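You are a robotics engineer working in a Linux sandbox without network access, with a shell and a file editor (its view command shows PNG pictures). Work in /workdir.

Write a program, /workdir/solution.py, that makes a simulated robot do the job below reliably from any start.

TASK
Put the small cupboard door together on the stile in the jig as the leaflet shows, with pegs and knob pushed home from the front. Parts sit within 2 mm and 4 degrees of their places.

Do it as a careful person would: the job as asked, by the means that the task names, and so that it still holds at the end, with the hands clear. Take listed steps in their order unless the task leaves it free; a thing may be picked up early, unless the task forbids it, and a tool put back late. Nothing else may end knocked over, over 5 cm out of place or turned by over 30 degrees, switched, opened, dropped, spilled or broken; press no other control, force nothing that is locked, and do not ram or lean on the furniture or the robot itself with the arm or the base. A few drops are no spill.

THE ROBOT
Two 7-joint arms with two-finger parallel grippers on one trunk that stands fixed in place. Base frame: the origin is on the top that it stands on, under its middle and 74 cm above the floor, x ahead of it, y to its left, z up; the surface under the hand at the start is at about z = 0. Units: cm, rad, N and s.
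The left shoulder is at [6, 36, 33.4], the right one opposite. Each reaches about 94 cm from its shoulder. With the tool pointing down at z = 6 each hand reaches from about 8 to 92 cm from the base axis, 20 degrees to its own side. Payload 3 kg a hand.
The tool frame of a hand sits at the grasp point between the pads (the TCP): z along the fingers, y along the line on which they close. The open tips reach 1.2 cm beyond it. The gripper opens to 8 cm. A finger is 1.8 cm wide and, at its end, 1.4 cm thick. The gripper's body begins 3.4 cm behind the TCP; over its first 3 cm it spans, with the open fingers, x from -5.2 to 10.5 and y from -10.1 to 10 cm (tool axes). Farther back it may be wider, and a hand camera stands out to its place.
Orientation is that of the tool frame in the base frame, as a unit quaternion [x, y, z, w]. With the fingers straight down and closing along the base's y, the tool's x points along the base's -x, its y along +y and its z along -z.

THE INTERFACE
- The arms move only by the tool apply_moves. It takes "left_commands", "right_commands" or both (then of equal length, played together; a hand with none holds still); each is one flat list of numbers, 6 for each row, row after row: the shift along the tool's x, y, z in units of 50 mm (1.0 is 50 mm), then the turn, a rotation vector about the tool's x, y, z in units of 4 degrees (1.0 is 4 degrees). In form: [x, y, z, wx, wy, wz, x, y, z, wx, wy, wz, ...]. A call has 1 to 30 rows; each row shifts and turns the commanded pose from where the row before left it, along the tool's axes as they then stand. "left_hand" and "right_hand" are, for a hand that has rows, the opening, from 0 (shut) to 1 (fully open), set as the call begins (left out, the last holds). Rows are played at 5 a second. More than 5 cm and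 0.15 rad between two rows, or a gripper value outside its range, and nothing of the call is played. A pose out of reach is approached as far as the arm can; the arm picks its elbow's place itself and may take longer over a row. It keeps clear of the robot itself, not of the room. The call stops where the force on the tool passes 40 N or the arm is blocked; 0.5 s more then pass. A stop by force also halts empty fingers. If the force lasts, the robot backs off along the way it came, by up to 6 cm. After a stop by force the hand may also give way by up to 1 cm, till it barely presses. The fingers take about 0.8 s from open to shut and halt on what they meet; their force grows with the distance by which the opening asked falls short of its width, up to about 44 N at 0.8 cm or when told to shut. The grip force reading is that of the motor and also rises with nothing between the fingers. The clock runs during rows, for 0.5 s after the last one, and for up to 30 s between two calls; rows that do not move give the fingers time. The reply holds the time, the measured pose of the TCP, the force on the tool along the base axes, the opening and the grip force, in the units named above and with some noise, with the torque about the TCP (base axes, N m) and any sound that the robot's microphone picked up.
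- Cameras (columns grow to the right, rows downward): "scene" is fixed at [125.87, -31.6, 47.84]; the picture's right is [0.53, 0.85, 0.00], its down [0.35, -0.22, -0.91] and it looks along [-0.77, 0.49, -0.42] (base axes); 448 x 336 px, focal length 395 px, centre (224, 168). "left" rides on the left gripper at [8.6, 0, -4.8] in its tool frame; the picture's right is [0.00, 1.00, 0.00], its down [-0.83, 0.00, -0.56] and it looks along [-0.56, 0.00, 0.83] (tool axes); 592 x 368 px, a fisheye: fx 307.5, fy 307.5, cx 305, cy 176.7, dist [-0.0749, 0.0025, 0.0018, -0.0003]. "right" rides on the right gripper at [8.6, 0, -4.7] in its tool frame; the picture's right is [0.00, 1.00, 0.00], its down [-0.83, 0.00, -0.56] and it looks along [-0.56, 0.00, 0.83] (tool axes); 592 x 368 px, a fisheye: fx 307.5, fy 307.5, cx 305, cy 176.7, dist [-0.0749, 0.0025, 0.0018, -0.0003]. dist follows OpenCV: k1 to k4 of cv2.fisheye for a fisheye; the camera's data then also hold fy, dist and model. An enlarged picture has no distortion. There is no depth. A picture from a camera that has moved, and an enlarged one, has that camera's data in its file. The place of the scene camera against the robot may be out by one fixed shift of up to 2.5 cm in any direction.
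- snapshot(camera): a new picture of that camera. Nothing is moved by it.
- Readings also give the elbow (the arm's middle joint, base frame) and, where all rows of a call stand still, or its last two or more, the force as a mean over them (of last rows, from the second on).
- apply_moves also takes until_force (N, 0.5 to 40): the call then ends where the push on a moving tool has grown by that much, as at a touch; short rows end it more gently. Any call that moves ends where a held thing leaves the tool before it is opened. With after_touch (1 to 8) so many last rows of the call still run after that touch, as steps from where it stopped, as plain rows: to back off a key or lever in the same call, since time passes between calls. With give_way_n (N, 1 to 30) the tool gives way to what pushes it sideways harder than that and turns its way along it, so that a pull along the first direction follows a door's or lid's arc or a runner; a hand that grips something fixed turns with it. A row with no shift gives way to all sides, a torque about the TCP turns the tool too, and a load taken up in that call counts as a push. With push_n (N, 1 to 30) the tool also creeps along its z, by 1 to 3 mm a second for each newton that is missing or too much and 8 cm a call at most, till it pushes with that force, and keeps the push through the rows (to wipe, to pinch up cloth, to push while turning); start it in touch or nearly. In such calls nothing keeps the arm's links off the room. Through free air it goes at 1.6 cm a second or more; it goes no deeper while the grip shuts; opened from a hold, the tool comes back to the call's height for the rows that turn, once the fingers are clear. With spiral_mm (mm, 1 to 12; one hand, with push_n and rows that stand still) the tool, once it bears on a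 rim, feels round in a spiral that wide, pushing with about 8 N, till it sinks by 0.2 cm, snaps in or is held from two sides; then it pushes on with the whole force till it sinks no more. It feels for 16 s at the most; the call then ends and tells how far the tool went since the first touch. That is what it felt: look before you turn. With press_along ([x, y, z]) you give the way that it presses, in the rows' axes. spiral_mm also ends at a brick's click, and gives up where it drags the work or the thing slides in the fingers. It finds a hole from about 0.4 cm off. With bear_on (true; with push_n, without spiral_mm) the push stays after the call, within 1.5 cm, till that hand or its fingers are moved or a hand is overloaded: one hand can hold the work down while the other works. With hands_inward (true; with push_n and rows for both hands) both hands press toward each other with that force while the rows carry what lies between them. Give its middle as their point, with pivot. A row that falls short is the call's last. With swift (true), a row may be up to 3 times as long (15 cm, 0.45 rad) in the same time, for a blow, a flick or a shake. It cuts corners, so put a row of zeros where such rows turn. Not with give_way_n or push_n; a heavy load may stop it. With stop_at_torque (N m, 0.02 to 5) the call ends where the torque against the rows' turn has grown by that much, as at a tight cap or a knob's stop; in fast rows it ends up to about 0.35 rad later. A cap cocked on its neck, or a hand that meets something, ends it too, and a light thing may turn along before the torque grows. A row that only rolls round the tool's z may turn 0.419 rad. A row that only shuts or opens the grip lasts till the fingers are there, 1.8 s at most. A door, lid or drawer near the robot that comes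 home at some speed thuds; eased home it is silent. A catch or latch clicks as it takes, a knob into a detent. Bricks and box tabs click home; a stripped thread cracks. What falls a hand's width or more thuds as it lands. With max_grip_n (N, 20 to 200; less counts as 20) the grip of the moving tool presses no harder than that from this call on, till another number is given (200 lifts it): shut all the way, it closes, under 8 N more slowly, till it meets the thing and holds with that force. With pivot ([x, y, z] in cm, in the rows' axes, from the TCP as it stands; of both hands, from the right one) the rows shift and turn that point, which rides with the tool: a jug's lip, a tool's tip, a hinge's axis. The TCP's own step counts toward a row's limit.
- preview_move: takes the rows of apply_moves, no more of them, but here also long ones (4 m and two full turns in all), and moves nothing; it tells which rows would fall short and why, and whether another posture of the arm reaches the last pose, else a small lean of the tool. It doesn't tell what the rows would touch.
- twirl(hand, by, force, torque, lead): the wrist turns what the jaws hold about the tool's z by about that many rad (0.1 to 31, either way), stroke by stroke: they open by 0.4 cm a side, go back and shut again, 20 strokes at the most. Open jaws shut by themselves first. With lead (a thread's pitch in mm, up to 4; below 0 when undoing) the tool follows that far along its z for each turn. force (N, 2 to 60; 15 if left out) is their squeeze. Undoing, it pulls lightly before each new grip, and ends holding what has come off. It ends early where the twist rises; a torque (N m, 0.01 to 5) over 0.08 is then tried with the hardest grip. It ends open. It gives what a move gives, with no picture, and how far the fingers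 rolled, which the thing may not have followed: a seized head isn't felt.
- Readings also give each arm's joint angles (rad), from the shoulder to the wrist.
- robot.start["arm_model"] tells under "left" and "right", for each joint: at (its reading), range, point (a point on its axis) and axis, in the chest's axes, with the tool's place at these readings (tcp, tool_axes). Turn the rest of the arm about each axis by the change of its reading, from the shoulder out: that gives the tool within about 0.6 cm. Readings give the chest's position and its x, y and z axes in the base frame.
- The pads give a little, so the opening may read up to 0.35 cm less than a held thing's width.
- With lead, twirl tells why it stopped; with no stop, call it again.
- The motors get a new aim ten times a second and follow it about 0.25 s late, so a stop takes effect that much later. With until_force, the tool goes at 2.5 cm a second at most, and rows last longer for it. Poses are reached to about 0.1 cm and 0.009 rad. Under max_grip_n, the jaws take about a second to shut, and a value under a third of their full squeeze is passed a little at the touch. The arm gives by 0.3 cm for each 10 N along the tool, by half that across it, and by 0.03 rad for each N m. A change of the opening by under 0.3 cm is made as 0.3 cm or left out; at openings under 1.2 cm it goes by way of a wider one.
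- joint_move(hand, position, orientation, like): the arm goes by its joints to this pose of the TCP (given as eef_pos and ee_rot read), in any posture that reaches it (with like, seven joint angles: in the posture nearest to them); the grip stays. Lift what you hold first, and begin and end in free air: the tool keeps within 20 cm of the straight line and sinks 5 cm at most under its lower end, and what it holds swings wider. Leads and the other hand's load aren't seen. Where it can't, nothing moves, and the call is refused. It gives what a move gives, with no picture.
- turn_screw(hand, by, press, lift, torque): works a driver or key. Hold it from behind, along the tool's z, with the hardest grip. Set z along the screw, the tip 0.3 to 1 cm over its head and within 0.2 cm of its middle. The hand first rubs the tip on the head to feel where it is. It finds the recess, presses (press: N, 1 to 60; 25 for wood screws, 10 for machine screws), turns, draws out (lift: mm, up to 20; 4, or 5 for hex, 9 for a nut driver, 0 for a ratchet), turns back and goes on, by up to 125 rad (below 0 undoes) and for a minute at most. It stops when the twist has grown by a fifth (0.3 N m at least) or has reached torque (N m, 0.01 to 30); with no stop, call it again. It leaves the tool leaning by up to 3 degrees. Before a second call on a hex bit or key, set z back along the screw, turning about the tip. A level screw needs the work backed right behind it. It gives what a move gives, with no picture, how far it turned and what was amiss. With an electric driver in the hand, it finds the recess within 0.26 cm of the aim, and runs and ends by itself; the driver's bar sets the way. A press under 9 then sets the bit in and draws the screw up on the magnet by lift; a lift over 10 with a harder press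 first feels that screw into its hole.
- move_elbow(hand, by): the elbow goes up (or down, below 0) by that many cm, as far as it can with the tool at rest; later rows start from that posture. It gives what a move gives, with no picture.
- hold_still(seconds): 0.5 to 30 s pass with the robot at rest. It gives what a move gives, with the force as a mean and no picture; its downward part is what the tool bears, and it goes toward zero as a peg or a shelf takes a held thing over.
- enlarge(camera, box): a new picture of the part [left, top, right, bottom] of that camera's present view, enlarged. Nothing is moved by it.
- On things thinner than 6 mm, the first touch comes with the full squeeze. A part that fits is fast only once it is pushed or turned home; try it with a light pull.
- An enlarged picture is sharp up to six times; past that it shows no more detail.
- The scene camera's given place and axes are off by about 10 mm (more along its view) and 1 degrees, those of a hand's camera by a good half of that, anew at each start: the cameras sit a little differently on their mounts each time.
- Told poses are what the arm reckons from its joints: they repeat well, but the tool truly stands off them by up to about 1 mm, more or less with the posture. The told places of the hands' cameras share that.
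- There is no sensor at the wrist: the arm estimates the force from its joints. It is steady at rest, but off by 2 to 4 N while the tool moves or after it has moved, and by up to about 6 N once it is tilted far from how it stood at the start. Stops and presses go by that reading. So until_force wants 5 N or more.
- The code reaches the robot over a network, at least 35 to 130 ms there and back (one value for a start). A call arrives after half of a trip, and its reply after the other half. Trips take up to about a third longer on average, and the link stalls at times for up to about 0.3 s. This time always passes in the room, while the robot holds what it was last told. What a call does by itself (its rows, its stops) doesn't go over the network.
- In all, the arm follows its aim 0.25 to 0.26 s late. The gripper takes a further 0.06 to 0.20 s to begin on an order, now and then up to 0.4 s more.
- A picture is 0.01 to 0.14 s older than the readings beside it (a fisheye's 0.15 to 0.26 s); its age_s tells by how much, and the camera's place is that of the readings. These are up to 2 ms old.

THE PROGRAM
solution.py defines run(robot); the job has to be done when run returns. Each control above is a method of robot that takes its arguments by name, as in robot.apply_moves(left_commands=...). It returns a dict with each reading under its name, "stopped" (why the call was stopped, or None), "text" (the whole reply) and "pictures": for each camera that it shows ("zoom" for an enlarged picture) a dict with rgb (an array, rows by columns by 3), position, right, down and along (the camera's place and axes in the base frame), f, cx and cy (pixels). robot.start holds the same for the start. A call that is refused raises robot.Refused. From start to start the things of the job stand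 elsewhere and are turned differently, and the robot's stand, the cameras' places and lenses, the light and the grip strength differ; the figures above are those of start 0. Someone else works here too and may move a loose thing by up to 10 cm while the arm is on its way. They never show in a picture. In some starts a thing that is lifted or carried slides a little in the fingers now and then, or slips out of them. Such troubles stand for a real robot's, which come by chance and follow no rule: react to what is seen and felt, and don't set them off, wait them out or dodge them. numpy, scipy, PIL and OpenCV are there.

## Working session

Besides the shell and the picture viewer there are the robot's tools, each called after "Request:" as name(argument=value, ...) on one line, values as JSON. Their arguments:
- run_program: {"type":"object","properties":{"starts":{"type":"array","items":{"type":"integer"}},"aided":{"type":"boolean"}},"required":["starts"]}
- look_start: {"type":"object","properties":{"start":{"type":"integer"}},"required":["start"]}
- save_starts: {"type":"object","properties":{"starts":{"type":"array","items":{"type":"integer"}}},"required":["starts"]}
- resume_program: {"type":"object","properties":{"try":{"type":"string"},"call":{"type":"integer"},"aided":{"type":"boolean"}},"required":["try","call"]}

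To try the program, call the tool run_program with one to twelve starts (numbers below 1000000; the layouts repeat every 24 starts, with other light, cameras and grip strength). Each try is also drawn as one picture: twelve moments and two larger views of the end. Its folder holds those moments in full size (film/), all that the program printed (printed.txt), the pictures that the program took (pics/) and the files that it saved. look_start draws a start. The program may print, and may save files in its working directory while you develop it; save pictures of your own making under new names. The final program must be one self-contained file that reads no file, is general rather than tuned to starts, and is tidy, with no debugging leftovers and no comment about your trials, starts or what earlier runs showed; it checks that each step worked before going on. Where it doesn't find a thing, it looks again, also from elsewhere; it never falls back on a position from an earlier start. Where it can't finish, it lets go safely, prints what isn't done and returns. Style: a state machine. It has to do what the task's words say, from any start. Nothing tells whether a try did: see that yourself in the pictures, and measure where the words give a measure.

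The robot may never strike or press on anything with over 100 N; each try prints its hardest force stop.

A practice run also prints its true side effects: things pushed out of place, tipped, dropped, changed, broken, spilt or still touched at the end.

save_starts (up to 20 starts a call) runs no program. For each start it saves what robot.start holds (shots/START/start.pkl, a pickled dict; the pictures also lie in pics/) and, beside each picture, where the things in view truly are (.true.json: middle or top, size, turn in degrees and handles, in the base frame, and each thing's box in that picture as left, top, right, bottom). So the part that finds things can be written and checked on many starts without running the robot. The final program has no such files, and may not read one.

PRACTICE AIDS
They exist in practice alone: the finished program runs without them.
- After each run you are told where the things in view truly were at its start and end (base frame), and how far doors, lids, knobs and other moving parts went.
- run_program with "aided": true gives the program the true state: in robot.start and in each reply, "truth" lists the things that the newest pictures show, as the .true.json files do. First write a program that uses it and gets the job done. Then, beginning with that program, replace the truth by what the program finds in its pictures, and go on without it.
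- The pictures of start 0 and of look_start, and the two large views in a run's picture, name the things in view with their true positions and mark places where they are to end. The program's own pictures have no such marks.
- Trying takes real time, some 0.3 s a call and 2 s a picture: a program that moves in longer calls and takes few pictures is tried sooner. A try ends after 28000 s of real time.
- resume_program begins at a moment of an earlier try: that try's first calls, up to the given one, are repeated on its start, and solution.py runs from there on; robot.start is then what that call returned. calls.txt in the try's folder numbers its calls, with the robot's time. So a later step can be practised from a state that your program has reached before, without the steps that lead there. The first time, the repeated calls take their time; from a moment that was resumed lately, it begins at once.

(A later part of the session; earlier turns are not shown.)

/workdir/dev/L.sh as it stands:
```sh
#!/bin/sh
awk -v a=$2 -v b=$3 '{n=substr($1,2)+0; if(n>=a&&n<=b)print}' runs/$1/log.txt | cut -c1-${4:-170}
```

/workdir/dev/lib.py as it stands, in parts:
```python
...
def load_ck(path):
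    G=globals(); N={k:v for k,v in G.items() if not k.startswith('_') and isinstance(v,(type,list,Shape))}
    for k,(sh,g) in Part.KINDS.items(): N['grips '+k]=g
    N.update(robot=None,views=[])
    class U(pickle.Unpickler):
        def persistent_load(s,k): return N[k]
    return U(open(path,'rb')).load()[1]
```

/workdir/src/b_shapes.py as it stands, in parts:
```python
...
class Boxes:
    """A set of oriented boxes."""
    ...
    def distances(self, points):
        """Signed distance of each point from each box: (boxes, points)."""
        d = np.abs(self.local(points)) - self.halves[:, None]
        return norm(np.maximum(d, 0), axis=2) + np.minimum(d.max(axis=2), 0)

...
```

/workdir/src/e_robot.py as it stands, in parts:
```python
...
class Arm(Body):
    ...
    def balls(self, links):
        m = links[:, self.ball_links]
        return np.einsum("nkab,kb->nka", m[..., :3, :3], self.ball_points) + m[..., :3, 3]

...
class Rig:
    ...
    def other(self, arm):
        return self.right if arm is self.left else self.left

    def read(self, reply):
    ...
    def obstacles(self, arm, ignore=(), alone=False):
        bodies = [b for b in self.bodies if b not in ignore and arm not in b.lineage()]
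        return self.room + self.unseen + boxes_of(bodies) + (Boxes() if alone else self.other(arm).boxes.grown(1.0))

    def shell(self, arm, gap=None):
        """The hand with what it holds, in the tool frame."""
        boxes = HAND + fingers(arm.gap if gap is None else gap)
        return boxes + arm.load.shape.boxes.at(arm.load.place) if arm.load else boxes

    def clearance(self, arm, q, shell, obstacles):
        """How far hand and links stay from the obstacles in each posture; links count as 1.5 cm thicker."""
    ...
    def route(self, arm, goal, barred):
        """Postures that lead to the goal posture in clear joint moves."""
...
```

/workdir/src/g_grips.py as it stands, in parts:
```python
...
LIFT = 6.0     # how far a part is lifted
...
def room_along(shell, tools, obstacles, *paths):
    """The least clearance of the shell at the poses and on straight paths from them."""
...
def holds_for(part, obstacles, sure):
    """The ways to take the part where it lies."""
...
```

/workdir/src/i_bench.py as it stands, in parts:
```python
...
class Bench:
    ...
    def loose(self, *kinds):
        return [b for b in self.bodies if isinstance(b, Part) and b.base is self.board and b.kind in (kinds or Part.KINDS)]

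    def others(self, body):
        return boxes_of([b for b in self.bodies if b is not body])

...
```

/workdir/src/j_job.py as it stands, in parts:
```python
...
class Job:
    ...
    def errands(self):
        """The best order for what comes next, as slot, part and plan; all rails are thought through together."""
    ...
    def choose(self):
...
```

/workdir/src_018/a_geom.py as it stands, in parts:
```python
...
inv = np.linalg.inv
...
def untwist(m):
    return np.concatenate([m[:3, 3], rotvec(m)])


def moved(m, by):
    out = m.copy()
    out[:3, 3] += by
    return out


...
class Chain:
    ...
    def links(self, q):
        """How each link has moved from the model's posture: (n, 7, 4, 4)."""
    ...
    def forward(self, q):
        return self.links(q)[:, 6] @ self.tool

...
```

```bash
cd /workdir; cat dev/t27.py; cat dev/lib.py; dev/L.sh 019_start2 140 200 | cut -c1-230; ls runs/019_start2/ck runs/019_start10/ck
```

```text
exec(open('/workdir/dev/lib.py').read())
job=load_ck('/workdir/runs/018_start12/ck/0348.pkl'); rig=job.rig; job.choose(); arm=job.plan.arm; arm.gap=job.plan.hold.gap
sh,ob=rig.shell(arm),rig.obstacles(arm); q=job.plan.q_pick
s=np.linspace(0,1,200)[:,None]; Q=arm.q+s*(q-arm.q); c=rig.clearance(arm,Q,sh,ob); print(c[:30],c[-20:],c.min())
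old=rig.leg_is_clear
def lic(arm,a,b,sh,ob,m):
    r=old(arm,a,b,sh,ob,m); s=np.linspace(0,1,100)[:,None]; c=rig.clearance(arm,a+s*(b-a),sh,ob); print(r,m,c.min().round(2),c.argmin(),arm.chain.forward(np.array([a,b]))[:,:3,3].ravel().round(0)); return r
rig.leg_is_clear=lic
try: print(len(rig.route(arm,q,[])))
except Trouble as e: print(e)
import pickle,glob,time,sys
exec(''.join(open(f).read() for f in sorted(glob.glob('/workdir/src/*.py'))))
def log(*a): print(*a)
def keep(*a): pass
np.set_printoptions(precision=3,suppress=True,linewidth=150)
def draw(v,bodies,sc=1,extra=()):
    im=cv2.resize(v.rgb[...,::-1].copy(),None,fx=sc,fy=sc,interpolation=cv2.INTER_CUBIC if sc>=1 else cv2.INTER_AREA)
    scr=boxes_of(list(bodies)+list(extra))
    for k,b in enumerate(bodies):
        pts,n=v.outline(b,scr,900)
        if len(pts):
            px,_=v.project(carry(b.pose,pts))
            for p in (px+0.5)*sc: cv2.circle(im,(int(p[0]),int(p[1])),0,[(0,255,0),(0,0,255),(255,0,255),(0,255,255)][k%4],-1)
    return im
def sheet(ims,nc,out='/workdir/dev/m.png'):
    h=max(i.shape[0] for i in ims); w=max(i.shape[1] for i in ims); nr=(len(ims)+nc-1)//nc
    M=np.zeros((nr*h,nc*w,3),np.uint8)
    for k,i in enumerate(ims):
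        r,c=divmod(k,nc); M[r*h:r*h+i.shape[0],c*w:c*w+i.shape[1]]=i
    cv2.imwrite(out,M)
def ortho(v,F,xr,yr,s,grid=1):
    A,Bq=np.meshgrid(np.arange(xr[0],xr[1],1/s)+.5/s,np.arange(yr[0],yr[1],1/s)+.5/s)
    px,ok=v.project(carry(F,np.dstack([A,Bq,0*A])))
    im=cv2.remap(v.rgb[...,::-1].copy(),px.astype('f4'),None,cv2.INTER_CUBIC)
    for g in np.arange(math.ceil(xr[0]/grid)*grid,xr[1],grid):
        x=int((g-xr[0])*s); im[::4,x]=(0,255,0); cv2.putText(im,f'{g:g}',(x,12),0,.4,(0,0,255),1)
    for g in np.arange(math.ceil(yr[0]/grid)*grid,yr[1],grid):
        y=int((g-yr[0])*s); im[y,::4]=(0,255,0); cv2.putText(im,f'{g:g}',(0,y),0,.4,(0,0,255),1)
    return im
def unpack(r):
    if isinstance(r,str): return r
    r['pictures']={c:{**p,'rgb':cv2.imdecode(np.frombuffer(p['rgb'],np.uint8),1)} for c,p in r['pictures'].items()}; return r
def records(d):
    f=open(d+'/rec.pkl','rb')
    while True:
        try: n,kw,r=pickle.load(f)
        except EOFError: return
        yield n,kw,unpack(r)
class End(BaseException): pass
class Replay:
    class Refused(Exception): pass
    def __init__(s,d,upto=10**9):
        s.it=records(d); s.start=next(s.it)[2]; s.n=0; s.upto=upto; s.truth=s.start.get('truth'); s.time=0
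    def __getattr__(s,name):
        def call(**kw):
            s.n+=1
            try: n,k,r=next(s.it)
            except StopIteration: raise End('end')
            if n!=name or s.n>s.upto: raise End(f'call {s.n}: recorded {n}, asked {name}')
            if isinstance(r,str): raise s.Refused(r)
            s.time=r.get('time',s.time)
            if r.get('truth'): s.truth=r['truth']
            return r
        return call
def true_things(start):
    import json
    T={}
    for c in ['scene','right','left']:
        for t in json.load(open(f'/workdir/shots/{start%24}/pics/000_{c}.true.json'))['things']: T[t['name'],tuple(t['centre'])]=t
    return list(T.values())
def true_board(start):
    b=[t for t in true_things(start) if t['name']=='door board'][0]; return shift(*b['centre'][:2],0)@turn(Z,135*DEG)
def load_views(d):
    it=records(d); st=next(it)[2]
    class R: start=st
    rig=Rig(R); arms={"left": rig.left, "right": rig.right, "scene": None}
    v0=[rig.view_of(p, arms[n]) for n,p in st['pictures'].items()]; vs=[]; truth={}
    for n,kw,r in it:
        if isinstance(r,str): continue
        rig.read(r)
        for t in r.get('truth') or []: truth[t['name'],tuple(t['centre'])]=t
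        if n=='enlarge': vs.append(rig.view_of(r['pictures']['zoom'],arms[kw['camera']])); vs[-1].cam=kw['camera']
    return rig,v0,vs,list(truth.values())
def calibrated(d):
    s=int(d.split('start')[1]); rig,v0,vs,truth=load_views(d)
    B,sc=find_board(v0,rig.rng); B,sc=find_board(vs,rig.rng,B)
    board=Body('board',BOARD,B); hinge=Body('hinge',HINGE_STILE,HINGE_AT,board)
    stile=Body('stile',KNOB_STILE,shift(0,-11,3)@turn(X,math.pi),board)
    panels=[Body('panel',PANEL,shift(x,y,6.45),board) for x,y in PANEL_RACKS]
    L=[rig.left.lens,rig.right.lens,rig.scene_lens]
    sl={board:[3,3,.05,.001,.001,.1],hinge:None,stile:None,panels[0]:None,panels[1]:None}
    fit(vs,sl,rough=(3,2,1.2,.7),reach=(.5,.3,.2,.1),lenses=L,count=200)
    return rig,vs,list(sl),true_things(s)
def cached(d):
    s=int(d.split('start')[1]); rig,v0,vs,truth=load_views(d); B,L=pickle.load(open('/workdir/dev/cache.pkl','rb'))[d]
    rig.left.lens.fix,rig.right.lens.fix,rig.scene_lens.fix=L
    board=Body('board',BOARD,B); hinge=Body('hinge',HINGE_STILE,HINGE_AT,board)
    stile=Body('stile',KNOB_STILE,shift(0,-11,3)@turn(X,math.pi),board)
    panels=[Body('panel',PANEL,shift(x,y,6.45),board) for x,y in PANEL_RACKS]
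    pins=[Body('peg',PEG,shift(x,y,CRADLE_TOP),board) for x,y in PEG_CRADLES]+[Body('knob',KNOB,shift(*KNOB_CRADLE,CRADLE_TOP),board)]
    return rig,vs,[board,hinge,stile]+panels+pins,true_things(s)
SURVEYS=sorted(glob.glob('/workdir/runs/009*')+glob.glob('/workdir/runs/010*'))
def load_ck(path):
    G=globals(); N={k:v for k,v in G.items() if not k.startswith('_') and isinstance(v,(type,list,Shape))}
    for k,(sh,g) in Part.KINDS.items(): N['grips '+k]=g
    N.update(robot=None,views=[])
    class U(pickle.Unpickler):
        def persistent_load(s,k): return N[k]
    return U(open(path,'rb')).load()[1]
[141 t223] helper 2.9 [-13.097  13.204   6.826]
[144 t223]   align 0.91 0.89>0.89 [ 0.089 -0.033  0.1  ] helper 0.83>0.83 [0.001 0.048 0.03 ]
[144 t223] seek rail 0.8 0.81 0.82 0.81 [-0.139 -0.024  0.056 -0.01   0.011  0.001]
[144 t223] measure rail 0.81 door 0.89 hand [-0.137  0.     0.143 -0.006  0.012  0.   ] 0
[148 t226] measure rail 0.87 door 0.89 hand [-0.038  0.006  0.115 -0.    -0.001  0.003] 3
[150 t232] pushed 10 left 0.013 [-0.992 -0.835  3.003] [-0.001 -0.024  0.   ]
[153 t232]   align 0.87 0.82>0.82 [ 0.124 -0.004  0.024] helper 0.82>0.82 [ 0.113 -0.045 -0.043]
[153 t232] seek rail 0.76 0.75 0.76 0.73 [-0.069 -0.01  -0.038  0.006  0.014 -0.003]
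[153 t232] measure rail 0.88 door 0.87 hand [-0.089 -0.003  0.103  0.005  0.007  0.003] 0
[153 t232] entered 0.02 0.02 0.007
[162 t244]   align 0.88 0.90>0.90 [ 0.049 -0.019  0.037] 
[162 t244] out end rail -0.017 0.81 0.59 0.54 0.48 0.4 0.36 0.35 0.34
[163 t244] ===== panel right 0.5 True x [-1.     0.    -0.001] z [ 0.001  0.002 -1.   ] at [-5.022  4.981 15.133]
[166 t252] !!! trouble in TAKE no clear way for the right arm
[166 t252] --- RECOVER
[168 t257] ===== panel right 0.4 True x [-1.     0.    -0.001] z [ 0.001  0.002 -1.   ] at [-5.022  4.981 15.133]
[169 t259] !!! trouble in TAKE no clear way for the right arm
[169 t259] --- RECOVER
[171 t264] ===== panel right 0.4 True x [-1.     0.    -0.001] z [ 0.001  0.002 -1.   ] at [-5.022  4.981 15.133]
[172 t267] !!! trouble in TAKE no clear way for the right arm
[172 t267] --- RECOVER
[174 t272] ===== panel right 0.5 True x [-1.     0.    -0.001] z [ 0.001  0.002 -1.   ] at [-5.022  4.981 15.133]
[175 t274] !!! trouble in TAKE no clear way for the right arm
[175 t274] --- RECOVER
[177 t279] ===== panel right 0.4 True x [-1.     0.    -0.001] z [ 0.001  0.002 -1.   ] at [-5.022  4.981 15.133]
[178 t282] !!! trouble in TAKE no clear way for the right arm
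[178 t282] --- RECOVER
[180 t287] ===== panel right 0.5 True x [-1.     0.    -0.001] z [ 0.001  0.002 -1.   ] at [-5.022  4.981 15.133]
[181 t289] !!! trouble in TAKE no clear way for the right arm
[181 t289] --- RECOVER
[183 t294] ===== panel right 0.5 True x [-1.     0.    -0.001] z [ 0.001  0.002 -1.   ] at [-5.022  4.981 15.133]
[184 t297] !!! trouble in TAKE no clear way for the right arm
[184 t297] --- RECOVER
[186 t302] ===== panel right 0.5 True x [-1.     0.    -0.001] z [ 0.001  0.002 -1.   ] at [-5.022  4.981 15.133]
[187 t305] !!! trouble in TAKE no clear way for the right arm
[187 t305] --- GIVE_UP
[187 t305] --- FINISH
runs/019_start10/ck:
0030.pkl
0055.pkl
0092.pkl
0129.pkl
0170.pkl
0188.pkl
0229.pkl
0233.pkl
0235.pkl
0237.pkl
0239.pkl
0241.pkl
0243.pkl
0245.pkl

runs/019_start2/ck:
0030.pkl
0050.pkl
0087.pkl
0124.pkl
0162.pkl
0167.pkl
0170.pkl
0173.pkl
0176.pkl
0179.pkl
0182.pkl
0185.pkl
```

```bash
cd /workdir; cat src/a_geom.py src/b_shapes.py src/c_models.py
```

```text
import collections
import contextlib
import enum
import functools
import itertools
import math

import cv2
import numpy as np
from scipy import ndimage
from scipy.sparse.csgraph import dijkstra
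from scipy.spatial.transform import Rotation

# ----------------------------------------------------------------------------
# Geometry helpers (cm, rad; poses are 4 x 4 matrices)
# ----------------------------------------------------------------------------
X, Y, Z = np.eye(3)
DEG = math.pi / 180
inv = np.linalg.inv
norm = np.linalg.norm


def pose(rot=None, pos=(0, 0, 0)):
    m = np.eye(4)
    if rot is not None:
        m[:3, :3] = rot
    m[:3, 3] = pos
    return m


def shift(x=0.0, y=0.0, z=0.0):
    return pose(None, (x, y, z))


def turn(axis, angle):
    return pose(Rotation.from_rotvec(np.asarray(axis, float) * angle).as_matrix())


def twist(v):
    """Pose from three shifts and a rotation vector, or poses from rows of them."""
    v = np.array(v, float)
    m = np.tile(np.eye(4), v.shape[:-1] + (1, 1))
    m[..., :3, :3], m[..., :3, 3] = Rotation.from_rotvec(v[..., 3:]).as_matrix(), v[..., :3]
    return m


def rotvec(m):
    return Rotation.from_matrix(m[..., :3, :3]).as_rotvec()


def untwist(m):
    return np.concatenate([m[:3, 3], rotvec(m)])


def moved(m, by):
    out = m.copy()
    out[:3, 3] += by
    return out


def carry(m, points):
    return np.asarray(points, float) @ m[:3, :3].T + m[:3, 3]


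def unit(v):
    v = np.asarray(v, float)
    return v / np.maximum(norm(v, axis=-1, keepdims=True), 1e-12)


def grid(*axes):
    return np.array(list(itertools.product(*axes)), float)


CORNERS = grid((-1, 1), (-1, 1), (-1, 1))


def frame(z, y, pos):
    """Pose with the given z axis and a y axis as near to y as may be."""
    z = unit(z)
    y = unit(y - z * np.dot(y, z))
    return pose(np.column_stack([np.cross(y, z), y, z]), pos)


def apart(a, b):
    d = untwist(inv(a) @ b)
    return norm(d[:3]), norm(d[3:])


def between(a, b, s):
    rot = a[:3, :3] @ Rotation.from_rotvec(s * rotvec(inv(a) @ b)).as_matrix()
    return pose(rot, a[:3, 3] + s * (b[:3, 3] - a[:3, 3]))


class Chain:
    """Kinematics of one arm, for many postures at once."""

    def __init__(self, model, chest):
        self.at = np.array(model["at"])
        self.low, self.high = np.array(model["range"]).T
        self.points = carry(chest, model["point"])
        self.axes = unit(np.array(model["axis"]) @ chest[:3, :3].T)
        rot = Rotation.from_matrix(np.array(model["tool_axes"]).T).as_matrix()
        self.tool = chest @ pose(rot, model["tcp"])
        self.skew = np.array([np.cross(np.eye(3), a) for a in self.axes])

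    def links(self, q):
        """How each link has moved from the model's posture: (n, 7, 4, 4)."""
        d = np.atleast_2d(q) - self.at
        out = np.zeros((len(d), 7, 4, 4))
        out[:, :, 3, 3] = 1
        rot = (np.eye(3) + np.sin(d)[..., None, None] * self.skew
               + (1 - np.cos(d))[..., None, None] * (self.skew @ self.skew))
        out[:, :, :3, :3] = rot
        out[:, :, :3, 3] = self.points - np.einsum("njab,jb->nja", rot, self.points)
        for j in range(1, 7):
            out[:, j] = out[:, j - 1] @ out[:, j]
        return out

    def forward(self, q):
        return self.links(q)[:, 6] @ self.tool

    def jacobian(self, q):
        links = self.links(q)
        tool = links[:, 6] @ self.tool
        axes = np.einsum("njab,jb->nja", links[..., :3, :3], self.axes)
        points = np.einsum("njab,jb->nja", links[..., :3, :3], self.points) + links[..., :3, 3]
        slide = np.cross(axes, tool[:, None, :3, 3] - points) / 30
        return tool, np.concatenate([slide, axes], axis=2).transpose(0, 2, 1)

    def solve(self, goals, seeds, steps=40, centre=0.0):
        """Postures for the goals from the seeds, and which of them arrived."""
        q = np.array(seeds, float).reshape(-1, 7)
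        goals = np.broadcast_to(goals, (len(q), 4, 4))
        low, high = self.low + 0.04, self.high - 0.04
        for step in range(steps + 1):
            tool, jac = self.jacobian(q)
            err = np.concatenate([(goals[:, :3, 3] - tool[:, :3, 3]) / 30,
                                  rotvec(goals[:, :3, :3] @ tool[:, :3, :3].transpose(0, 2, 1))], axis=1)
            size = norm(err, axis=1)
            if step == steps or (size.max() < 2e-4 and not centre):
                break
            free = np.clip(np.minimum(q - low, high - q) / 0.15, 0.05, 1)
            weighted = jac * free[:, None, :]
            square = weighted @ jac.transpose(0, 2, 1) + (1e-4 + 0.05 * size ** 2)[:, None, None] * np.eye(6)
            wish = np.zeros_like(q)
            if centre and step < steps - 6:
                wish = centre * (np.exp((self.low - q) / 0.35) - np.exp((q - self.high) / 0.35))
                err = err - np.einsum("nab,nb->na", jac, wish)
            dq = wish + np.einsum("nab,na->nb", weighted, np.linalg.solve(square, err[..., None])[..., 0])
            dq *= np.minimum(1, 0.6 / np.maximum(np.abs(dq).max(axis=1), 1e-9))[:, None]
            q = np.clip(q + dq, low, high)
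        return q, size < 2e-3

    def room(self, q):
        """Distance of the nearest joint from its limit."""
        return np.minimum(q - self.low, self.high - q).min(axis=-1)


# ----------------------------------------------------------------------------
# Shapes: boxes (for hiding and for clearance) and edges (for fitting)
# ----------------------------------------------------------------------------
class Boxes:
    """A set of oriented boxes."""

    def __init__(self, poses=(), halves=()):
        self.poses = np.array(poses, float).reshape(-1, 4, 4)
        self.halves = np.array(halves, float).reshape(-1, 3)

    @staticmethod
    def span(x, y, z):
        low, high = np.sort(np.array([x, y, z], float), axis=1).T
        return Boxes([shift(*(low + high) / 2)], [(high - low) / 2])

    def __add__(self, other):
        return Boxes(np.concatenate([self.poses, other.poses]), np.concatenate([self.halves, other.halves]))

    def __len__(self):
        return len(self.halves)

    def at(self, m):
        return Boxes(m @ self.poses, self.halves)

    def grown(self, by):
        return Boxes(self.poses, np.maximum(self.halves + by, 0.01))

    def only(self, which):
        return Boxes(self.poses[which], self.halves[which])

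    def local(self, points):
        """The points in each box's frame: (boxes, points, 3)."""
        return (points[None] - self.poses[:, None, :3, 3]) @ self.poses[:, :3, :3]

    def distances(self, points):
        """Signed distance of each point from each box: (boxes, points)."""
        d = np.abs(self.local(points)) - self.halves[:, None]
        return norm(np.maximum(d, 0), axis=2) + np.minimum(d.max(axis=2), 0)

    def hide(self, eye, points):
        """Which of the points lie behind a box, seen from the eye."""
        hidden = np.zeros(len(points), bool)
        for m, half in zip(self.poses, self.halves):
            start = (eye - m[:3, 3]) @ m[:3, :3]
            way = (points - eye) @ m[:3, :3]
            way[np.abs(way) < 1e-9] = 1e-9
            middle, width = -start / way, half / np.abs(way)
            enter, leave = (middle - width).max(axis=1), (middle + width).min(axis=1)
            hidden |= (enter < leave) & (enter < 1) & (leave > 0)
        return hidden

    def gaps(self, places, others):
        """For each place of this set, a lower bound of its distance from the other boxes."""
        mine = places[:, None] @ self.poses[None]
        best = np.full(len(places), 5.0)
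        if not len(others) or not len(self) or not len(places):
            return best
        near = others.distances(mine[..., :3, 3].reshape(-1, 3)).reshape(len(others), len(places), -1)
        o, n, k = np.nonzero(near - norm(self.halves, axis=1) < 3)
        back = others.poses[o, :3, :3].transpose(0, 2, 1)
        rot = back @ mine[n, k, :3, :3]
        t = np.einsum("nab,nb->na", back, mine[n, k, :3, 3] - others.poses[o, :3, 3])
        a, b, size = others.halves[o], self.halves[k], np.abs(rot)
        gap = np.maximum((np.abs(t) - a - np.einsum("nab,nb->na", size, b)).max(axis=1),
                         (np.abs(np.einsum("nab,na->nb", rot, t)) - b
                          - np.einsum("nab,na->nb", size, a)).max(axis=1))
        for i, j in itertools.product(range(3), range(3)):
            i1, i2, j1, j2 = (i + 1) % 3, (i + 2) % 3, (j + 1) % 3, (j + 2) % 3
            length = np.hypot(rot[:, i1, j], rot[:, i2, j])
            across = (np.abs(t[:, i2] * rot[:, i1, j] - t[:, i1] * rot[:, i2, j])
                      - a[:, i1] * size[:, i2, j] - a[:, i2] * size[:, i1, j]
                      - b[:, j1] * size[:, i, j2] - b[:, j2] * size[:, i, j1])
            gap = np.where(length > 0.05, np.maximum(gap, across / np.maximum(length, 0.05)), gap)
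        np.minimum.at(best, n, gap)
        return best


class Shape:
    """The boxes that fill a thing, and its edges.

    An edge is its two ends, the normals of its two faces and, where the thing stands out
    by its colour, the way toward the warmer side.
    """

    def __init__(self):
        self.boxes = Boxes()
        self.edges = np.zeros((0, 5, 3))
        self.smooth = np.zeros(0, bool)

    def edge(self, a, b, one, two, smooth=False, warm=(0, 0, 0)):
        self.edges = np.concatenate([self.edges, [[a, b, unit(one), unit(two), unit(warm)]]])
        self.smooth = np.append(self.smooth, smooth)

    def place(self, m):
        self.boxes = self.boxes.at(m)
        self.edges = self.edges @ m[:3, :3].T
        self.edges[:, :2] += m[:3, 3]

    def block(self, x, y, z, skip=None, tone=0, solid=True):
        """A box with its twelve edges, less those round the face whose normal is skip."""
        box = Boxes.span(x, y, z)
        if solid:
            self.boxes += box
        middle, half = box.poses[0, :3, 3], box.halves[0]
        for k, s, t in itertools.product(range(3), (-1, 1), (-1, 1)):
            along, one, two = np.eye(3)[k], s * np.eye(3)[(k + 1) % 3], t * np.eye(3)[(k + 2) % 3]
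            if skip is None or max(one @ skip, two @ skip) < 0.5:
                self.edge(middle + (one + two - along) * half, middle + (one + two + along) * half,
                          one, two, warm=-tone * (one + two))

    def mark(self, corners, normal):
        """The closed outline of an opening in a face."""
        for a, b in zip(corners, np.roll(corners, -1, axis=0)):
            self.edge(a, b, normal, normal)

    def hole(self, middle, normal, radius):
        one = unit(np.cross(normal, X))
        angles = np.arange(20)[:, None] * math.pi / 10
        ring = np.cos(angles) * one + np.sin(angles) * np.cross(normal, one)
        self.mark(np.array(middle) + 1.008 * radius * ring, normal)

    def loft(self, rings, smooth=False, ends=(True, True), tone=0):
        """The skin over rings of corners that follow one another along an axis."""
        rings = np.array(rings, float)
        axis = unit(rings[-1].mean(axis=0) - rings[0].mean(axis=0))
        after = np.roll(rings, -1, axis=1)
        faces = unit(np.cross(after[:-1] - rings[:-1], rings[1:] - rings[:-1]))
        outward = rings[0, 0] + after[0, 0] + rings[1, 0] + after[1, 0] - 2 * (rings[0] + rings[1]).mean(axis=0)
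        faces *= np.sign(faces[0, 0] @ outward)
        count = rings.shape[1]
        for r, k in itertools.product(range(len(rings)), range(count)):
            first, last = r == 0, r == len(rings) - 1
            if not last:
                one, two = faces[r, k - 1], faces[r, k]
                self.edge(rings[r, k], rings[r + 1, k], one, two, smooth, -tone * (one + two))
            if (ends[0] or not first) and (ends[1] or not last):
                one, two = -axis if first else faces[r - 1, k], axis if last else faces[r, k]
                self.edge(rings[r, k], after[r, k], one, two, smooth, -tone * (one + two))

    @functools.lru_cache
    def probes(self, depth, count):
        """Points that lie so deep under the skin (outside, if below 0), the most spread out first."""
        rng = np.random.default_rng(0)
        corners = np.concatenate([carry(m, CORNERS * h) for m, h in zip(self.boxes.poses, self.boxes.halves)])
        cloud = rng.uniform(corners.min(axis=0) - 1, corners.max(axis=0) + 1, (30000, 3))
        cloud = cloud[np.abs(self.boxes.distances(cloud).min(axis=0) + depth) < 0.06]
        far, chosen = norm(cloud - cloud.mean(axis=0), axis=1) + 100, []
        for _ in range(count):
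            chosen.append(cloud[far.argmax()])
            far = np.minimum(far, norm(cloud - chosen[-1], axis=1))
        return np.array(chosen)

    def turned(self, profile):
        """A lathe-turned thing along y, from pairs of y and radius."""
        angles = np.arange(36) * math.pi / 18
        self.loft([np.column_stack([r * np.cos(angles), np.full(36, y), r * np.sin(angles)])
                   for y, r in profile], smooth=True, tone=1)
        for (y0, r0), (y1, r1) in zip(profile, profile[1:]):
            if abs(y1 - y0) > 0.1:
                r = min(r0, r1)
                for k in range(4):
                    slab = Boxes.span((-0.92 * r, 0.92 * r), (y0, y1), (-0.38 * r, 0.38 * r))
                    self.boxes += slab.at(turn(Y, k * math.pi / 4))


def oblong(x, y, z):
    return np.array([[x[0], y[0], z], [x[1], y[0], z], [x[1], y[1], z], [x[0], y[1], z]], float)


def both(half, middle=0.0):
    return middle - half, middle + half


class Body:
    """A shape at a pose in the base frame, or riding on another body."""

    def __init__(self, kind, shape, place, base=None):
        self.kind, self.shape, self.base, self.place = kind, shape, base, place

    @property
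    def pose(self):
        return self.place if self.base is None else self.base.pose @ self.place

    @pose.setter
    def pose(self, m):
        self.place = m if self.base is None else inv(self.base.pose) @ m

    def ride(self, base):
        m = self.pose
        self.base = base
        self.pose = m

    def lineage(self):
        return [self] + (self.base.lineage() if self.base else [])

    @property
    def boxes(self):
        return self.shape.boxes.at(self.pose)

    @property
    def middle(self):
        return self.pose[:3, 3]


def boxes_of(bodies):
    return sum((b.boxes for b in bodies), Boxes())


# ----------------------------------------------------------------------------
# The things of the job. Board frame: x along the stiles, y from the door's
# front to its back, z up from the table.
# ----------------------------------------------------------------------------
DECK = 1.4                                   # top of the board
HINGE_AT = shift(0, 5, 6)                    # the hinge stile in the board frame
JOINTS = (-10.0, 0.0, 10.0)                  # mortises along a stile
SOCKETS = [(-25.0, y) for y in (-10.0, -1.0, 8.0)]
SOCKET_TOP = 4.0
PANEL_RACKS = [(25.0, 4.0), (25.0, 11.5)]
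PEG_CRADLES = [(x, -11.5) for x in (18.5, 23.0, 27.5, 32.0)]
KNOB_CRADLE = (25.0, -4.5)
CRADLE_TOP = 3.2
SHANK = 1.9                                  # length of a peg's or the knob's shank
GROOVE = 0.32                                # half the width of a groove
HOLE = 0.3                                   # from a stile's middle to its holes
RACKS = {"stile": [shift(0, -11, 3) @ turn(X, math.pi)], "panel": [shift(x, y, 6.45) for x, y in PANEL_RACKS],
         "peg": [shift(x, y, CRADLE_TOP) for x, y in PEG_CRADLES], "knob": [shift(*KNOB_CRADLE, CRADLE_TOP)]}
LEAFLET_SLOPE = shift(0, 0, 0.15) @ turn(X, 60.5 * DEG)


def stile_shape(holes, foot=-1.6):
    """Mortises and groove toward +z."""
    s = Shape()
    s.block(both(13), both(1), (foot, 1.6), tone=1)
    s.boxes = (Boxes.span(both(13), both(1), (foot, 1.0)) + Boxes.span(both(13), (-1, -0.42), (foot, 1.6))
               + Boxes.span(both(13), (0.42, 1), (foot, 1.6)))
    side = [(-11.04, 0.42), (-8.96, 0.42), (-8.96, GROOVE), (-1.04, GROOVE), (-1.04, 0.42)]
    side += [(-x, y) for x, y in side[::-1]]
    s.mark([(x, y, 1.6) for x, y in side] + [(x, -y, 1.6) for x, y in side[::-1]], Z)
    for face in (-1, 1):
        for x in (-11.04, -8.96, -1.04, 1.04, 8.96, 11.04):
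            s.edge((x, face * GROOVE, 1.6), (x, face * GROOVE, 1.0), -face * Y, -face * Y)
        for x in holes:
            s.hole((x, face, HOLE), face * Y, 0.33 if x else 0.38)
    return s


def rail_shape(grooves=()):
    """Length along z, width along x, with grooves on the named sides."""
    s = Shape()
    s.block(both(1.6), both(1), both(4.5), tone=1)
    for end in (-1, 1):
        s.boxes += Boxes.span(both(1), both(0.4), (4.4 * end, 6.8 * end))
        s.loft([oblong(both(1), both(0.4), 4.5 * end), oblong(both(1), both(0.4), 6.75 * end),
                oblong(both(0.85), both(0.25), 6.9 * end)], ends=(False, True), tone=1)
        for face in (-1, 1):
            s.hole((0, 0.4 * face, (6.1 - HOLE) * end), face * Y, 0.335)
    for side, y in itertools.product(grooves, both(GROOVE)):
        s.edge((1.6 * side, y, -4.5), (1.6 * side, y, 4.5), side * X, side * X)
        for end in (-1, 1):
            s.edge((1.6 * side, y, 4.5 * end), (side, y, 4.5 * end), end * Z, end * Z)
    return s


def panel_shape():
    """Height along z, width along x, a raised field on both faces."""
    s = Shape()
    s.block(both(3.92), both(0.25), both(5.05), tone=1)
    s.boxes += Boxes.span(both(2.25), both(0.65), both(3.4)) + Boxes.span(both(2.65), both(0.45), both(3.8))
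    return s


def pin_shape(head, radius):
    """The shank along +y from the shoulder at the origin."""
    s = Shape()
    s.turned(head + [(0, radius), (SHANK - 0.15, radius), (SHANK, radius - 0.15)])
    return s


def board_shape():
    s = Shape()
    s.boxes += Boxes.span(both(35), both(17), (0, DECK))
    for a, b in zip(oblong(both(35), both(17), DECK), np.roll(oblong(both(35), both(17), DECK), -1, axis=0)):
        s.edge(a, b, Z, Z, warm=np.cross(b - a, Z))
    s.block(both(14), (2.8, 7.2), (DECK, 5.2), skip=-Z)
    s.block(both(14), (6.03, 7.2), (5.2, 7.2), skip=-Z)
    for x, y in SOCKETS:
        s.block(both(2.4, x), both(1.6, y), (DECK, SOCKET_TOP), skip=-Z)
        s.mark(oblong(both(1.05, x), both(0.44, y), SOCKET_TOP), Z)
    for (x, y), side in itertools.product(PANEL_RACKS, (-1, 1)):
        s.block((x + 3.03 * side, x + 4.83 * side), both(1.1, y), (DECK, 3.9), skip=-Z, solid=False)
        for inner, across in ((4.0, both(1.1, y)), (3.03, (y - 1.1, y - 0.3)), (3.03, (y + 0.3, y + 1.1))):
            s.boxes += Boxes.span((x + inner * side, x + 4.83 * side), across, (DECK, 3.9))
    for (x, y), side in itertools.product(PEG_CRADLES + [KNOB_CRADLE], (-1, 1)):
        s.block((x + 0.33 * side, x + 0.8 * side), (y + 0.4, y + 1.7), (DECK, CRADLE_TOP), skip=-Z)
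    for x, y in PEG_CRADLES:
        s.boxes += Boxes.span(both(0.25, x), (y - 0.9, y - 0.3), (DECK, 2.55))
    s.boxes += Boxes.span(both(0.25, KNOB_CRADLE[0]), both(0.3, KNOB_CRADLE[1] - 1.65), (DECK, 2.1))
    return s


def leaflet_shape():
    """The sheet rises from its front edge, at the origin, toward +y."""
    s = Shape()
    s.mark(oblong(both(21), (0, 29.7), 0), Z)
    s.boxes += Boxes.span(both(21), (0, 30.3), (-0.5, 0))
    s.place(LEAFLET_SLOPE)
    for y in (3, 7, 11, 15):
        s.boxes += Boxes.span(both(21), (y, 19.3), (0, 1.7 * y))
    return s


BOARD, LEAFLET = board_shape(), leaflet_shape()
HINGE_STILE, KNOB_STILE = stile_shape(JOINTS[::2], foot=-0.8), stile_shape(JOINTS)
RAIL, END_RAIL, MIDDLE_RAIL, PANEL = rail_shape(), rail_shape([1]), rail_shape([-1, 1]), panel_shape()
PEG = pin_shape([(-1.2, 0.45), (-0.95, 0.65), (0, 0.65)], 0.3)
KNOB = pin_shape([(-2.4, 0.58), (-2.0, 1.1), (-1.3, 1.1), (-0.7, 0.55), (-0.15, 0.8), (0, 0.8)], 0.35)

# The hand in its tool frame: body, flange, wrist knob, counter box, camera and its stalk.
HAND = (Boxes.span(both(2.1), (-10.2, 10.2), (-11, -3.4)) + Boxes.span(both(3.1), both(6), (-11.5, -7))
        + Boxes.span(both(4.2), both(4.2), (-17, -11.3)) + Boxes.span((-5.2, -2), both(1.8), (-8.5, -4.5))
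        + Boxes.span((0, 9), both(2.4), (-16, -11.5)).at(turn(Z, 225 * DEG))
        + Boxes.span(both(1.6), both(1.6), both(1.4)).at(shift(9.6, 0, -7) @ turn(Y, -34 * DEG))
        + Boxes.span((2, 9), both(0.6), (-10, -7)))
CAMERA_MOUNT = frame(np.array([-0.562, 0, 0.827]), np.array([-0.827, 0, -0.562]), (8.6, 0, -4.75))


def fingers(gap):
    boxes = Boxes()
    for side in (-1, 1):
        boxes += Boxes.span(both(0.9), (side * gap / 2, side * (gap / 2 + 1.4)), (-1.0, 1.2))
        boxes += Boxes.span(both(1.0), (side * (gap / 2 + 0.6), side * (gap / 2 + 2.0)), (-1.9, -0.9))
        boxes += Boxes.span(both(1.1), (side * (gap / 2 + 1.1), side * (gap / 2 + 2.65)), (-3.5, -1.9))
    return boxes
```

```bash
cd /workdir; export OMP_NUM_THREADS=1; cat > dev/t32.py <<'E'
exec(open('/workdir/dev/lib.py').read())
job=load_ck('/workdir/runs/019_start2/ck/0167.pkl'); rig=job.rig; job.bench.track=lambda:None; job.choose(); arm=job.plan.arm; arm.gap=job.plan.hold.gap
sh,ob=rig.shell(arm),rig.obstacles(arm); q=job.plan.q_pick
print(arm.name,arm.q,q,arm.chain.forward(q)[0][:3,3], rig.other(arm).middle, rig.other(arm).q)
print('goal clear',rig.clearance(arm,q,sh,ob), rig.clearance(arm,q,sh,rig.obstacles(arm,alone=True)), rig.clearance(arm,q,Boxes(),rig.obstacles(arm,alone=True)), rig.clearance(arm,q,Boxes(),ob))
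s=np.linspace(0,1,40)[:,None]; Q=arm.q+s*(q-arm.q); c=rig.clearance(arm,Q,sh,ob); print(c)
try: print(len(rig.route(arm,q,[])))
except Trouble as e: print(e)
E
python3 dev/t32.py;  grep -v "^\[\|^board" dev/o0.txt | cut -c1-220; grep -v "^\[\|^board" dev/o1.txt | cut -c1-220
```

```text
right [-0.386 -0.654  0.016  2.354  0.009  1.44  -0.375] [ 1.172  0.927  0.063  1.079 -0.068  1.134 -1.145] [33.488 36.319 16.476] [38.98 48.54 46.  ] [-0.374 -0.653  0.007  2.354  0.005  1.442 -0.367]
goal clear [0.933] [0.933] [0.933] [0.933]
[ 5.     5.     5.     5.     5.     5.     5.     5.     5.     5.     5.     5.     5.     5.     5.     5.     5.     5.     5.     5.     5.
  5.     5.     5.     5.     5.     5.     5.     5.     5.     5.     5.     5.     5.     4.402  1.995  0.485 -0.157  0.142  0.933]
no clear way for the right arm
010_start27 0.89/0.82/0.8 0.89/0.82/0.8 0.89/0.82/0.81 39
010_start29 0.89/0.88/0.91 0.89/0.87/0.9 0.9/0.88/0.92 20
010_start31 0.83/0.81/0.81 0.81/0.81/0.89 0.83/0.81/0.89 20
010_start36 0.82/0.81/0.82 0.82/0.82/0.84 0.82/0.81/0.83 32
010_start28 0.8/0.83/0.62 BAD[0.2 0.1] 0.81/0.83/0.62 BAD[0.2 0.1] 0.81/0.83/0.62 BAD[0.2 0.1] 75
010_start30 0.87/0.86/0.87 0.87/0.86/0.86 0.87/0.86/0.87 19
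```

```bash
cd /workdir; export OMP_NUM_THREADS=1; cat >> dev/t32.py <<'E'
for qq in (q,Q[-3]):
    b=arm.balls(arm.chain.links(qq))[0]; d=ob.distances(b)-arm.ball_radii-1.5
    i,j=np.unravel_index(d[:,2:].argmin(),d[:,2:].shape); print(i,j+2,b[j+2],ob.poses[i,:3,3],ob.halves[i],d[i,j+2])
print(job.bench.board.pose, job.bench.leaflet.pose)
E
python3 dev/t32.py | tail -12
```

```text
[ 5.     5.     5.     5.     5.     5.     5.     5.     5.     5.     5.     5.     5.     5.     5.     5.     5.     5.     5.     5.     5.
  5.     5.     5.     5.     5.     5.     5.     5.     5.     5.     5.     5.     5.     4.402  1.995  0.485 -0.157  0.142  0.933]
no clear way for the right arm
3 11 [20.055 25.82  39.562] [ 5.997 35.979 19.705] [ 8.     8.    19.705] 0.932760237776713
158 17 [38.423 33.078 43.975] [38.98 48.54 53.2 ] [ 3.1 11.2  4.8] -0.1568473613111241
[[-0.708 -0.706 -0.001 54.082]
 [ 0.706 -0.708 -0.    21.532]
 [-0.    -0.001  1.     0.006]
 [ 0.     0.     0.     1.   ]] [[-0.665 -0.747 -0.001 34.614]
 [ 0.747 -0.665  0.003 11.162]
 [-0.003  0.001  1.     0.053]
 [ 0.     0.     0.     1.   ]]
```

```bash
cd /workdir; export OMP_NUM_THREADS=1; dev/L.sh 019_start10 168 236 | cut -c1-200; cat > dev/t32.py <<'E'
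exec(open('/workdir/dev/lib.py').read())
job=load_ck('/workdir/runs/019_start10/ck/0229.pkl'); rig=job.rig; b=job.bench; b.track=lambda:None
for p in b.loose(): print(p.kind, untwist(p.place), p.moves)
p=b.loose('panel')[0]
ob=rig.room+b.others(p)
print(room_along(p.shape.boxes, moved(p.pose, 0.5 * Z)[None], ob, LIFT * Z), len(holds_for(p,ob,True)))
print(b.errands() if 0 else job.errands())
for s in b.slots: print(s.name, s.done, untwist(inv(b.hinge.pose)@s.pose), untwist(s.part.place) if s.part else None)
E
python3 dev/t32.py
```

```text
[170 t266]   align 0.93 0.93>0.93 [-0.037 -0.038 -0.019] 
[170 t266] out end rail 0.003 0.91 0.79 0.59 0.6 0.55 0.51 0.45 0.42
[171 t266] ===== panel right 0.4 True x [-1.     0.001 -0.001] z [ 0.001  0.    -1.   ] at [-5.016  5.011 15.117]
[179 t279]   align 0.9 0.86>0.86 [ 0.002  0.014 -0.07 ] 
[179 t279] seek panel 0.83 [ 0.012  0.042  0.032  0.002  0.005 -0.01 ]
[182 t285] shut 1.25 1.3 [ 0.  -0.6  1. ]
[183 t286]    [apply_moves stopped] stopped in row 5 (right hand): the held thing left the tool; the commanded pose is no
[183 t286] !!! trouble in TAKE the panel did not come up
[183 t286] --- RECOVER
[189 t297] ===== panel right 0.4 True x [-1.     0.001 -0.001] z [ 0.001  0.    -1.   ] at [-5.016  5.011 15.117]
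[195 t304]   align 0.89 0.86>0.86 [-0.015  0.01  -0.074] 
[195 t304] seek panel 0.82 0.82 [-0.016  0.036 -0.005  0.001  0.001 -0.004]
[198 t310] shut 1.25 1.3 [-0.1 -1.1  1. ]
[205 t322] helper 2.7 [ 19.046 -19.013   2.324]
[208 t322]   align 0.9 0.90>0.90 [-0.002  0.01   0.01 ] helper 0.87>0.87 [ 0.012  0.031 -0.092]
[208 t322] seek panel 0.82 0.82 0.82 0.82 [-0.013 -0.037  0.032 -0.01   0.003 -0.008]
[208 t322] measure panel 0.88 door 0.89 hand [ 0.    -0.051  0.022 -0.009  0.002 -0.004] 0
[212 t325]   align 0.9 0.82>0.83 [-0.026  0.061 -0.028] helper 0.88>0.88 [ 0.023  0.003 -0.094]
[212 t325] seek panel 0.78 0.77 0.78 0.76 [ 0.012  0.069  0.054 -0.001 -0.001 -0.007]
[212 t325] measure panel 0.92 door 0.88 hand [-0.031 -0.019  0.03  -0.011  0.003 -0.004] 0
[214 t331] pushed 10 left 9.974 [-0.501  1.058  0.095] [-0.026 -0.042 -0.   ]
[216 t339] pushed 10 left -0.005 [0.136 1.563 1.09 ] [ 0.028 -0.201 -0.   ]
[219 t339]   align 0.88 0.82>0.84 [-0.012 -0.057 -0.014] helper 0.74>0.92 [-0.042  0.006 -0.099]
[219 t339] seek panel 0.86 [-0.011 -0.008  0.022 -0.003 -0.     0.003]
[219 t339] measure panel 0.86 door 0.87 hand [-0.049 -0.025  0.055 -0.016  0.004  0.002] 0
[219 t339] entered -0.01 0.06 0.01
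[221 t344] aim? right [-0.051 -0.191  0.011 -0.002  0.001  0.001]
[229 t354]   align 0.92 0.89>0.89 [-0.06  -0.087 -0.042] 
[229 t354] out panel -0.04 0.96 0.34 0.44 0.42 0.44 0.31 0.19 0.4
[230 t354] !!! trouble in CHOOSE no hand can get at the panel
[230 t354] --- RECOVER
[234 t361] !!! trouble in CHOOSE no hand can get at the panel
[234 t361] --- RECOVER
[236 t363] !!! trouble in CHOOSE no hand can get at the panel
[236 t363] --- RECOVER
stile [ -0.013 -11.007   3.025   3.14   -0.001   0.001] 0
panel [25.072 11.756  6.395  0.018 -0.012 -0.012] 0
peg [ 18.5 -11.5   3.2   0.    0.    0. ] 0
peg [ 23.  -11.5   3.2   0.    0.    0. ] 0
peg [ 27.5 -11.5   3.2   0.    0.    0. ] 0
peg [ 32.  -11.5   3.2   0.    0.    0. ] 0
knob [25.01  -4.43   3.215 -0.002 -0.001 -0.005] 0
[-0.341] 0
[(<__main__.Slot object at 0x7f00f797df30>, <__main__.Part object at 0x7f010bfb23f0>, None)]
middle rail True [ 0.   0.   6.1 -0.   0.  -0. ] [-0.034  0.005  6.103 -3.139 -0.002 -0.001]
end rail True [-10.    0.    6.1  -0.    0.   -0. ] [-10.01   -0.023   6.099   0.004  -0.003  -0.004]
end rail True [10.     0.     6.1    0.     0.     3.142] [10.004 -0.029  6.098  0.     0.006 -3.138]
panel True [-5.033 -0.032  6.101 -0.     0.     0.003] [-5.    -0.018  6.056  0.003 -0.001  0.002]
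panel False [ 4.983 -0.034  6.1   -0.     0.    -0.003] None
knob stile False [-0.017 -0.033 12.2    3.142 -0.    -0.   ] None
peg False [-10.   -1.    0.3  -0.    0.   -0. ] None
peg False [10.  -1.   0.3 -0.   0.  -0. ] None
peg False [-10.   -1.   11.9  -0.    0.   -0. ] None
peg False [10.  -1.  11.9 -0.   0.  -0. ] None
knob False [ 0.  -1.  11.9 -0.   0.  -0. ] None
```

```bash
cd /workdir; export OMP_NUM_THREADS=1; dev/L.sh 019_start4 425 470 | cut -c1-220; sed -n 440,462p runs/019_start4/calls.txt | cut -c1-260; ls runs/019_start4/ck | tr '\n' ' '
```

```text
[427 t724] seek rail 0.93 [-0.011 -0.098 -0.123  0.006 -0.009 -0.   ]
[427 t724] groove -1 0.15 0.6 20
[433 t736] seek rail 0.91 [-0.012  0.074  0.077 -0.014  0.013 -0.005]
[433 t736] groove 1 0.48 0.81 20
[433 t736] lead 1.426172823581353
[434 t736] --- SLIDE
[434 t736] ===== slide left [-6.636 -3.424  2.447  1.327 -1.018 -1.025] [-14.636  -3.424   2.45    1.327  -1.018  -1.025]
[439 t744]   align 0.91 0.89>0.89 [ 0.022  0.016 -0.042] 
[439 t744] seek rail 0.88 [ 0.014 -0.015  0.025 -0.002  0.001  0.005]
[443 t754] aim? left [-0.039 -0.034  0.476  0.001 -0.002 -0.   ]
[444 t756] aim? left [-0.046 -0.004  0.472  0.    -0.     0.002]
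[446 t756]   align 0.91 0.91>0.91 [-0.005 -0.    -0.008] 
[446 t756] seek rail 0.92 [ 0.012  0.043  0.003  0.002  0.002 -0.002]
[447 t756] ===== end rail left 3.0 True x [ 0.    -0.503 -0.864] z [ 0.     0.864 -0.503] at [ 9.996  4.312 12.16 ]
[448 t758] aim? left [-0.079  0.011  0.449  0.    -0.     0.002]
[452 t763]   align 0.92 0.71>0.71 [-0.001 -0.004  0.043] 
[452 t763] seek rail 0.94 [-0.007 -0.016  0.006  0.    -0.003  0.005]
[455 t769] shut 3.15 3.2 [ 0.4 -0.2  0.2]
[458 t774]    [joint_move stopped] stopped (left hand): the force on the tool passed its limit at 55 N (the readings are
[458 t774] !!! trouble in INSERT the left arm was stopped on its way: stopped (left hand): the force on the tool passed its limit at 55 N (the readings are from after the
[458 t774] --- RECOVER
[461 t779] track low 0.5066666666666667
[466 t791] helper 3.8 [-21.329   5.724  15.508]
[469 t791]   align 0.53 0.69>0.70 [-0.015 -0.086 -0.002] helper 0.40>0.40 [ 0.049 -0.06   0.001]
[469 t791] seek rail 0.6 0.59 0.6 0.59 [-0.124 -0.01   0.104 -0.042 -0.004 -0.016]
[469 t791] measure rail 0.83 door 0.53 hand [-0.176 -0.041  0.193 -0.038  0.008 -0.023] 0
440 747.0 s apply_moves
441 748.6 s apply_moves
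442 753.0 s apply_moves
443 753.8 s apply_moves
444 755.5 s apply_moves
445 755.6 s enlarge
446 755.7 s enlarge
447 756.6 s enlarge
448 758.4 s apply_moves
449 761.8 s joint_move
450 763.2 s hold_still
451 763.3 s enlarge
452 763.4 s enlarge
453 765.6 s apply_moves
454 767.6 s apply_moves
455 768.8 s apply_moves
456 770.9 s apply_moves
457 771.9 s joint_move
458 774.3 s joint_move
459 776.0 s hold_still
460 779.0 s apply_moves
461 779.1 s enlarge
462 783.3 s joint_move
0030.pkl 0085.pkl 0141.pkl 0177.pkl 0197.pkl 0217.pkl 0240.pkl 0269.pkl 0278.pkl 0301.pkl 0338.pkl 0376.pkl 0390.pkl 0396.pkl 0422.pkl 0433.pkl 0446.pkl 0460.pkl 0481.pkl 0501.pkl 0521.pkl 0533.pkl 0562.pkl 0584.pkl 0604.pkl 0624.pkl 0636.pkl 0665.pkl 0684.pkl 0703.pkl 0723.pkl 0735.pkl 
```

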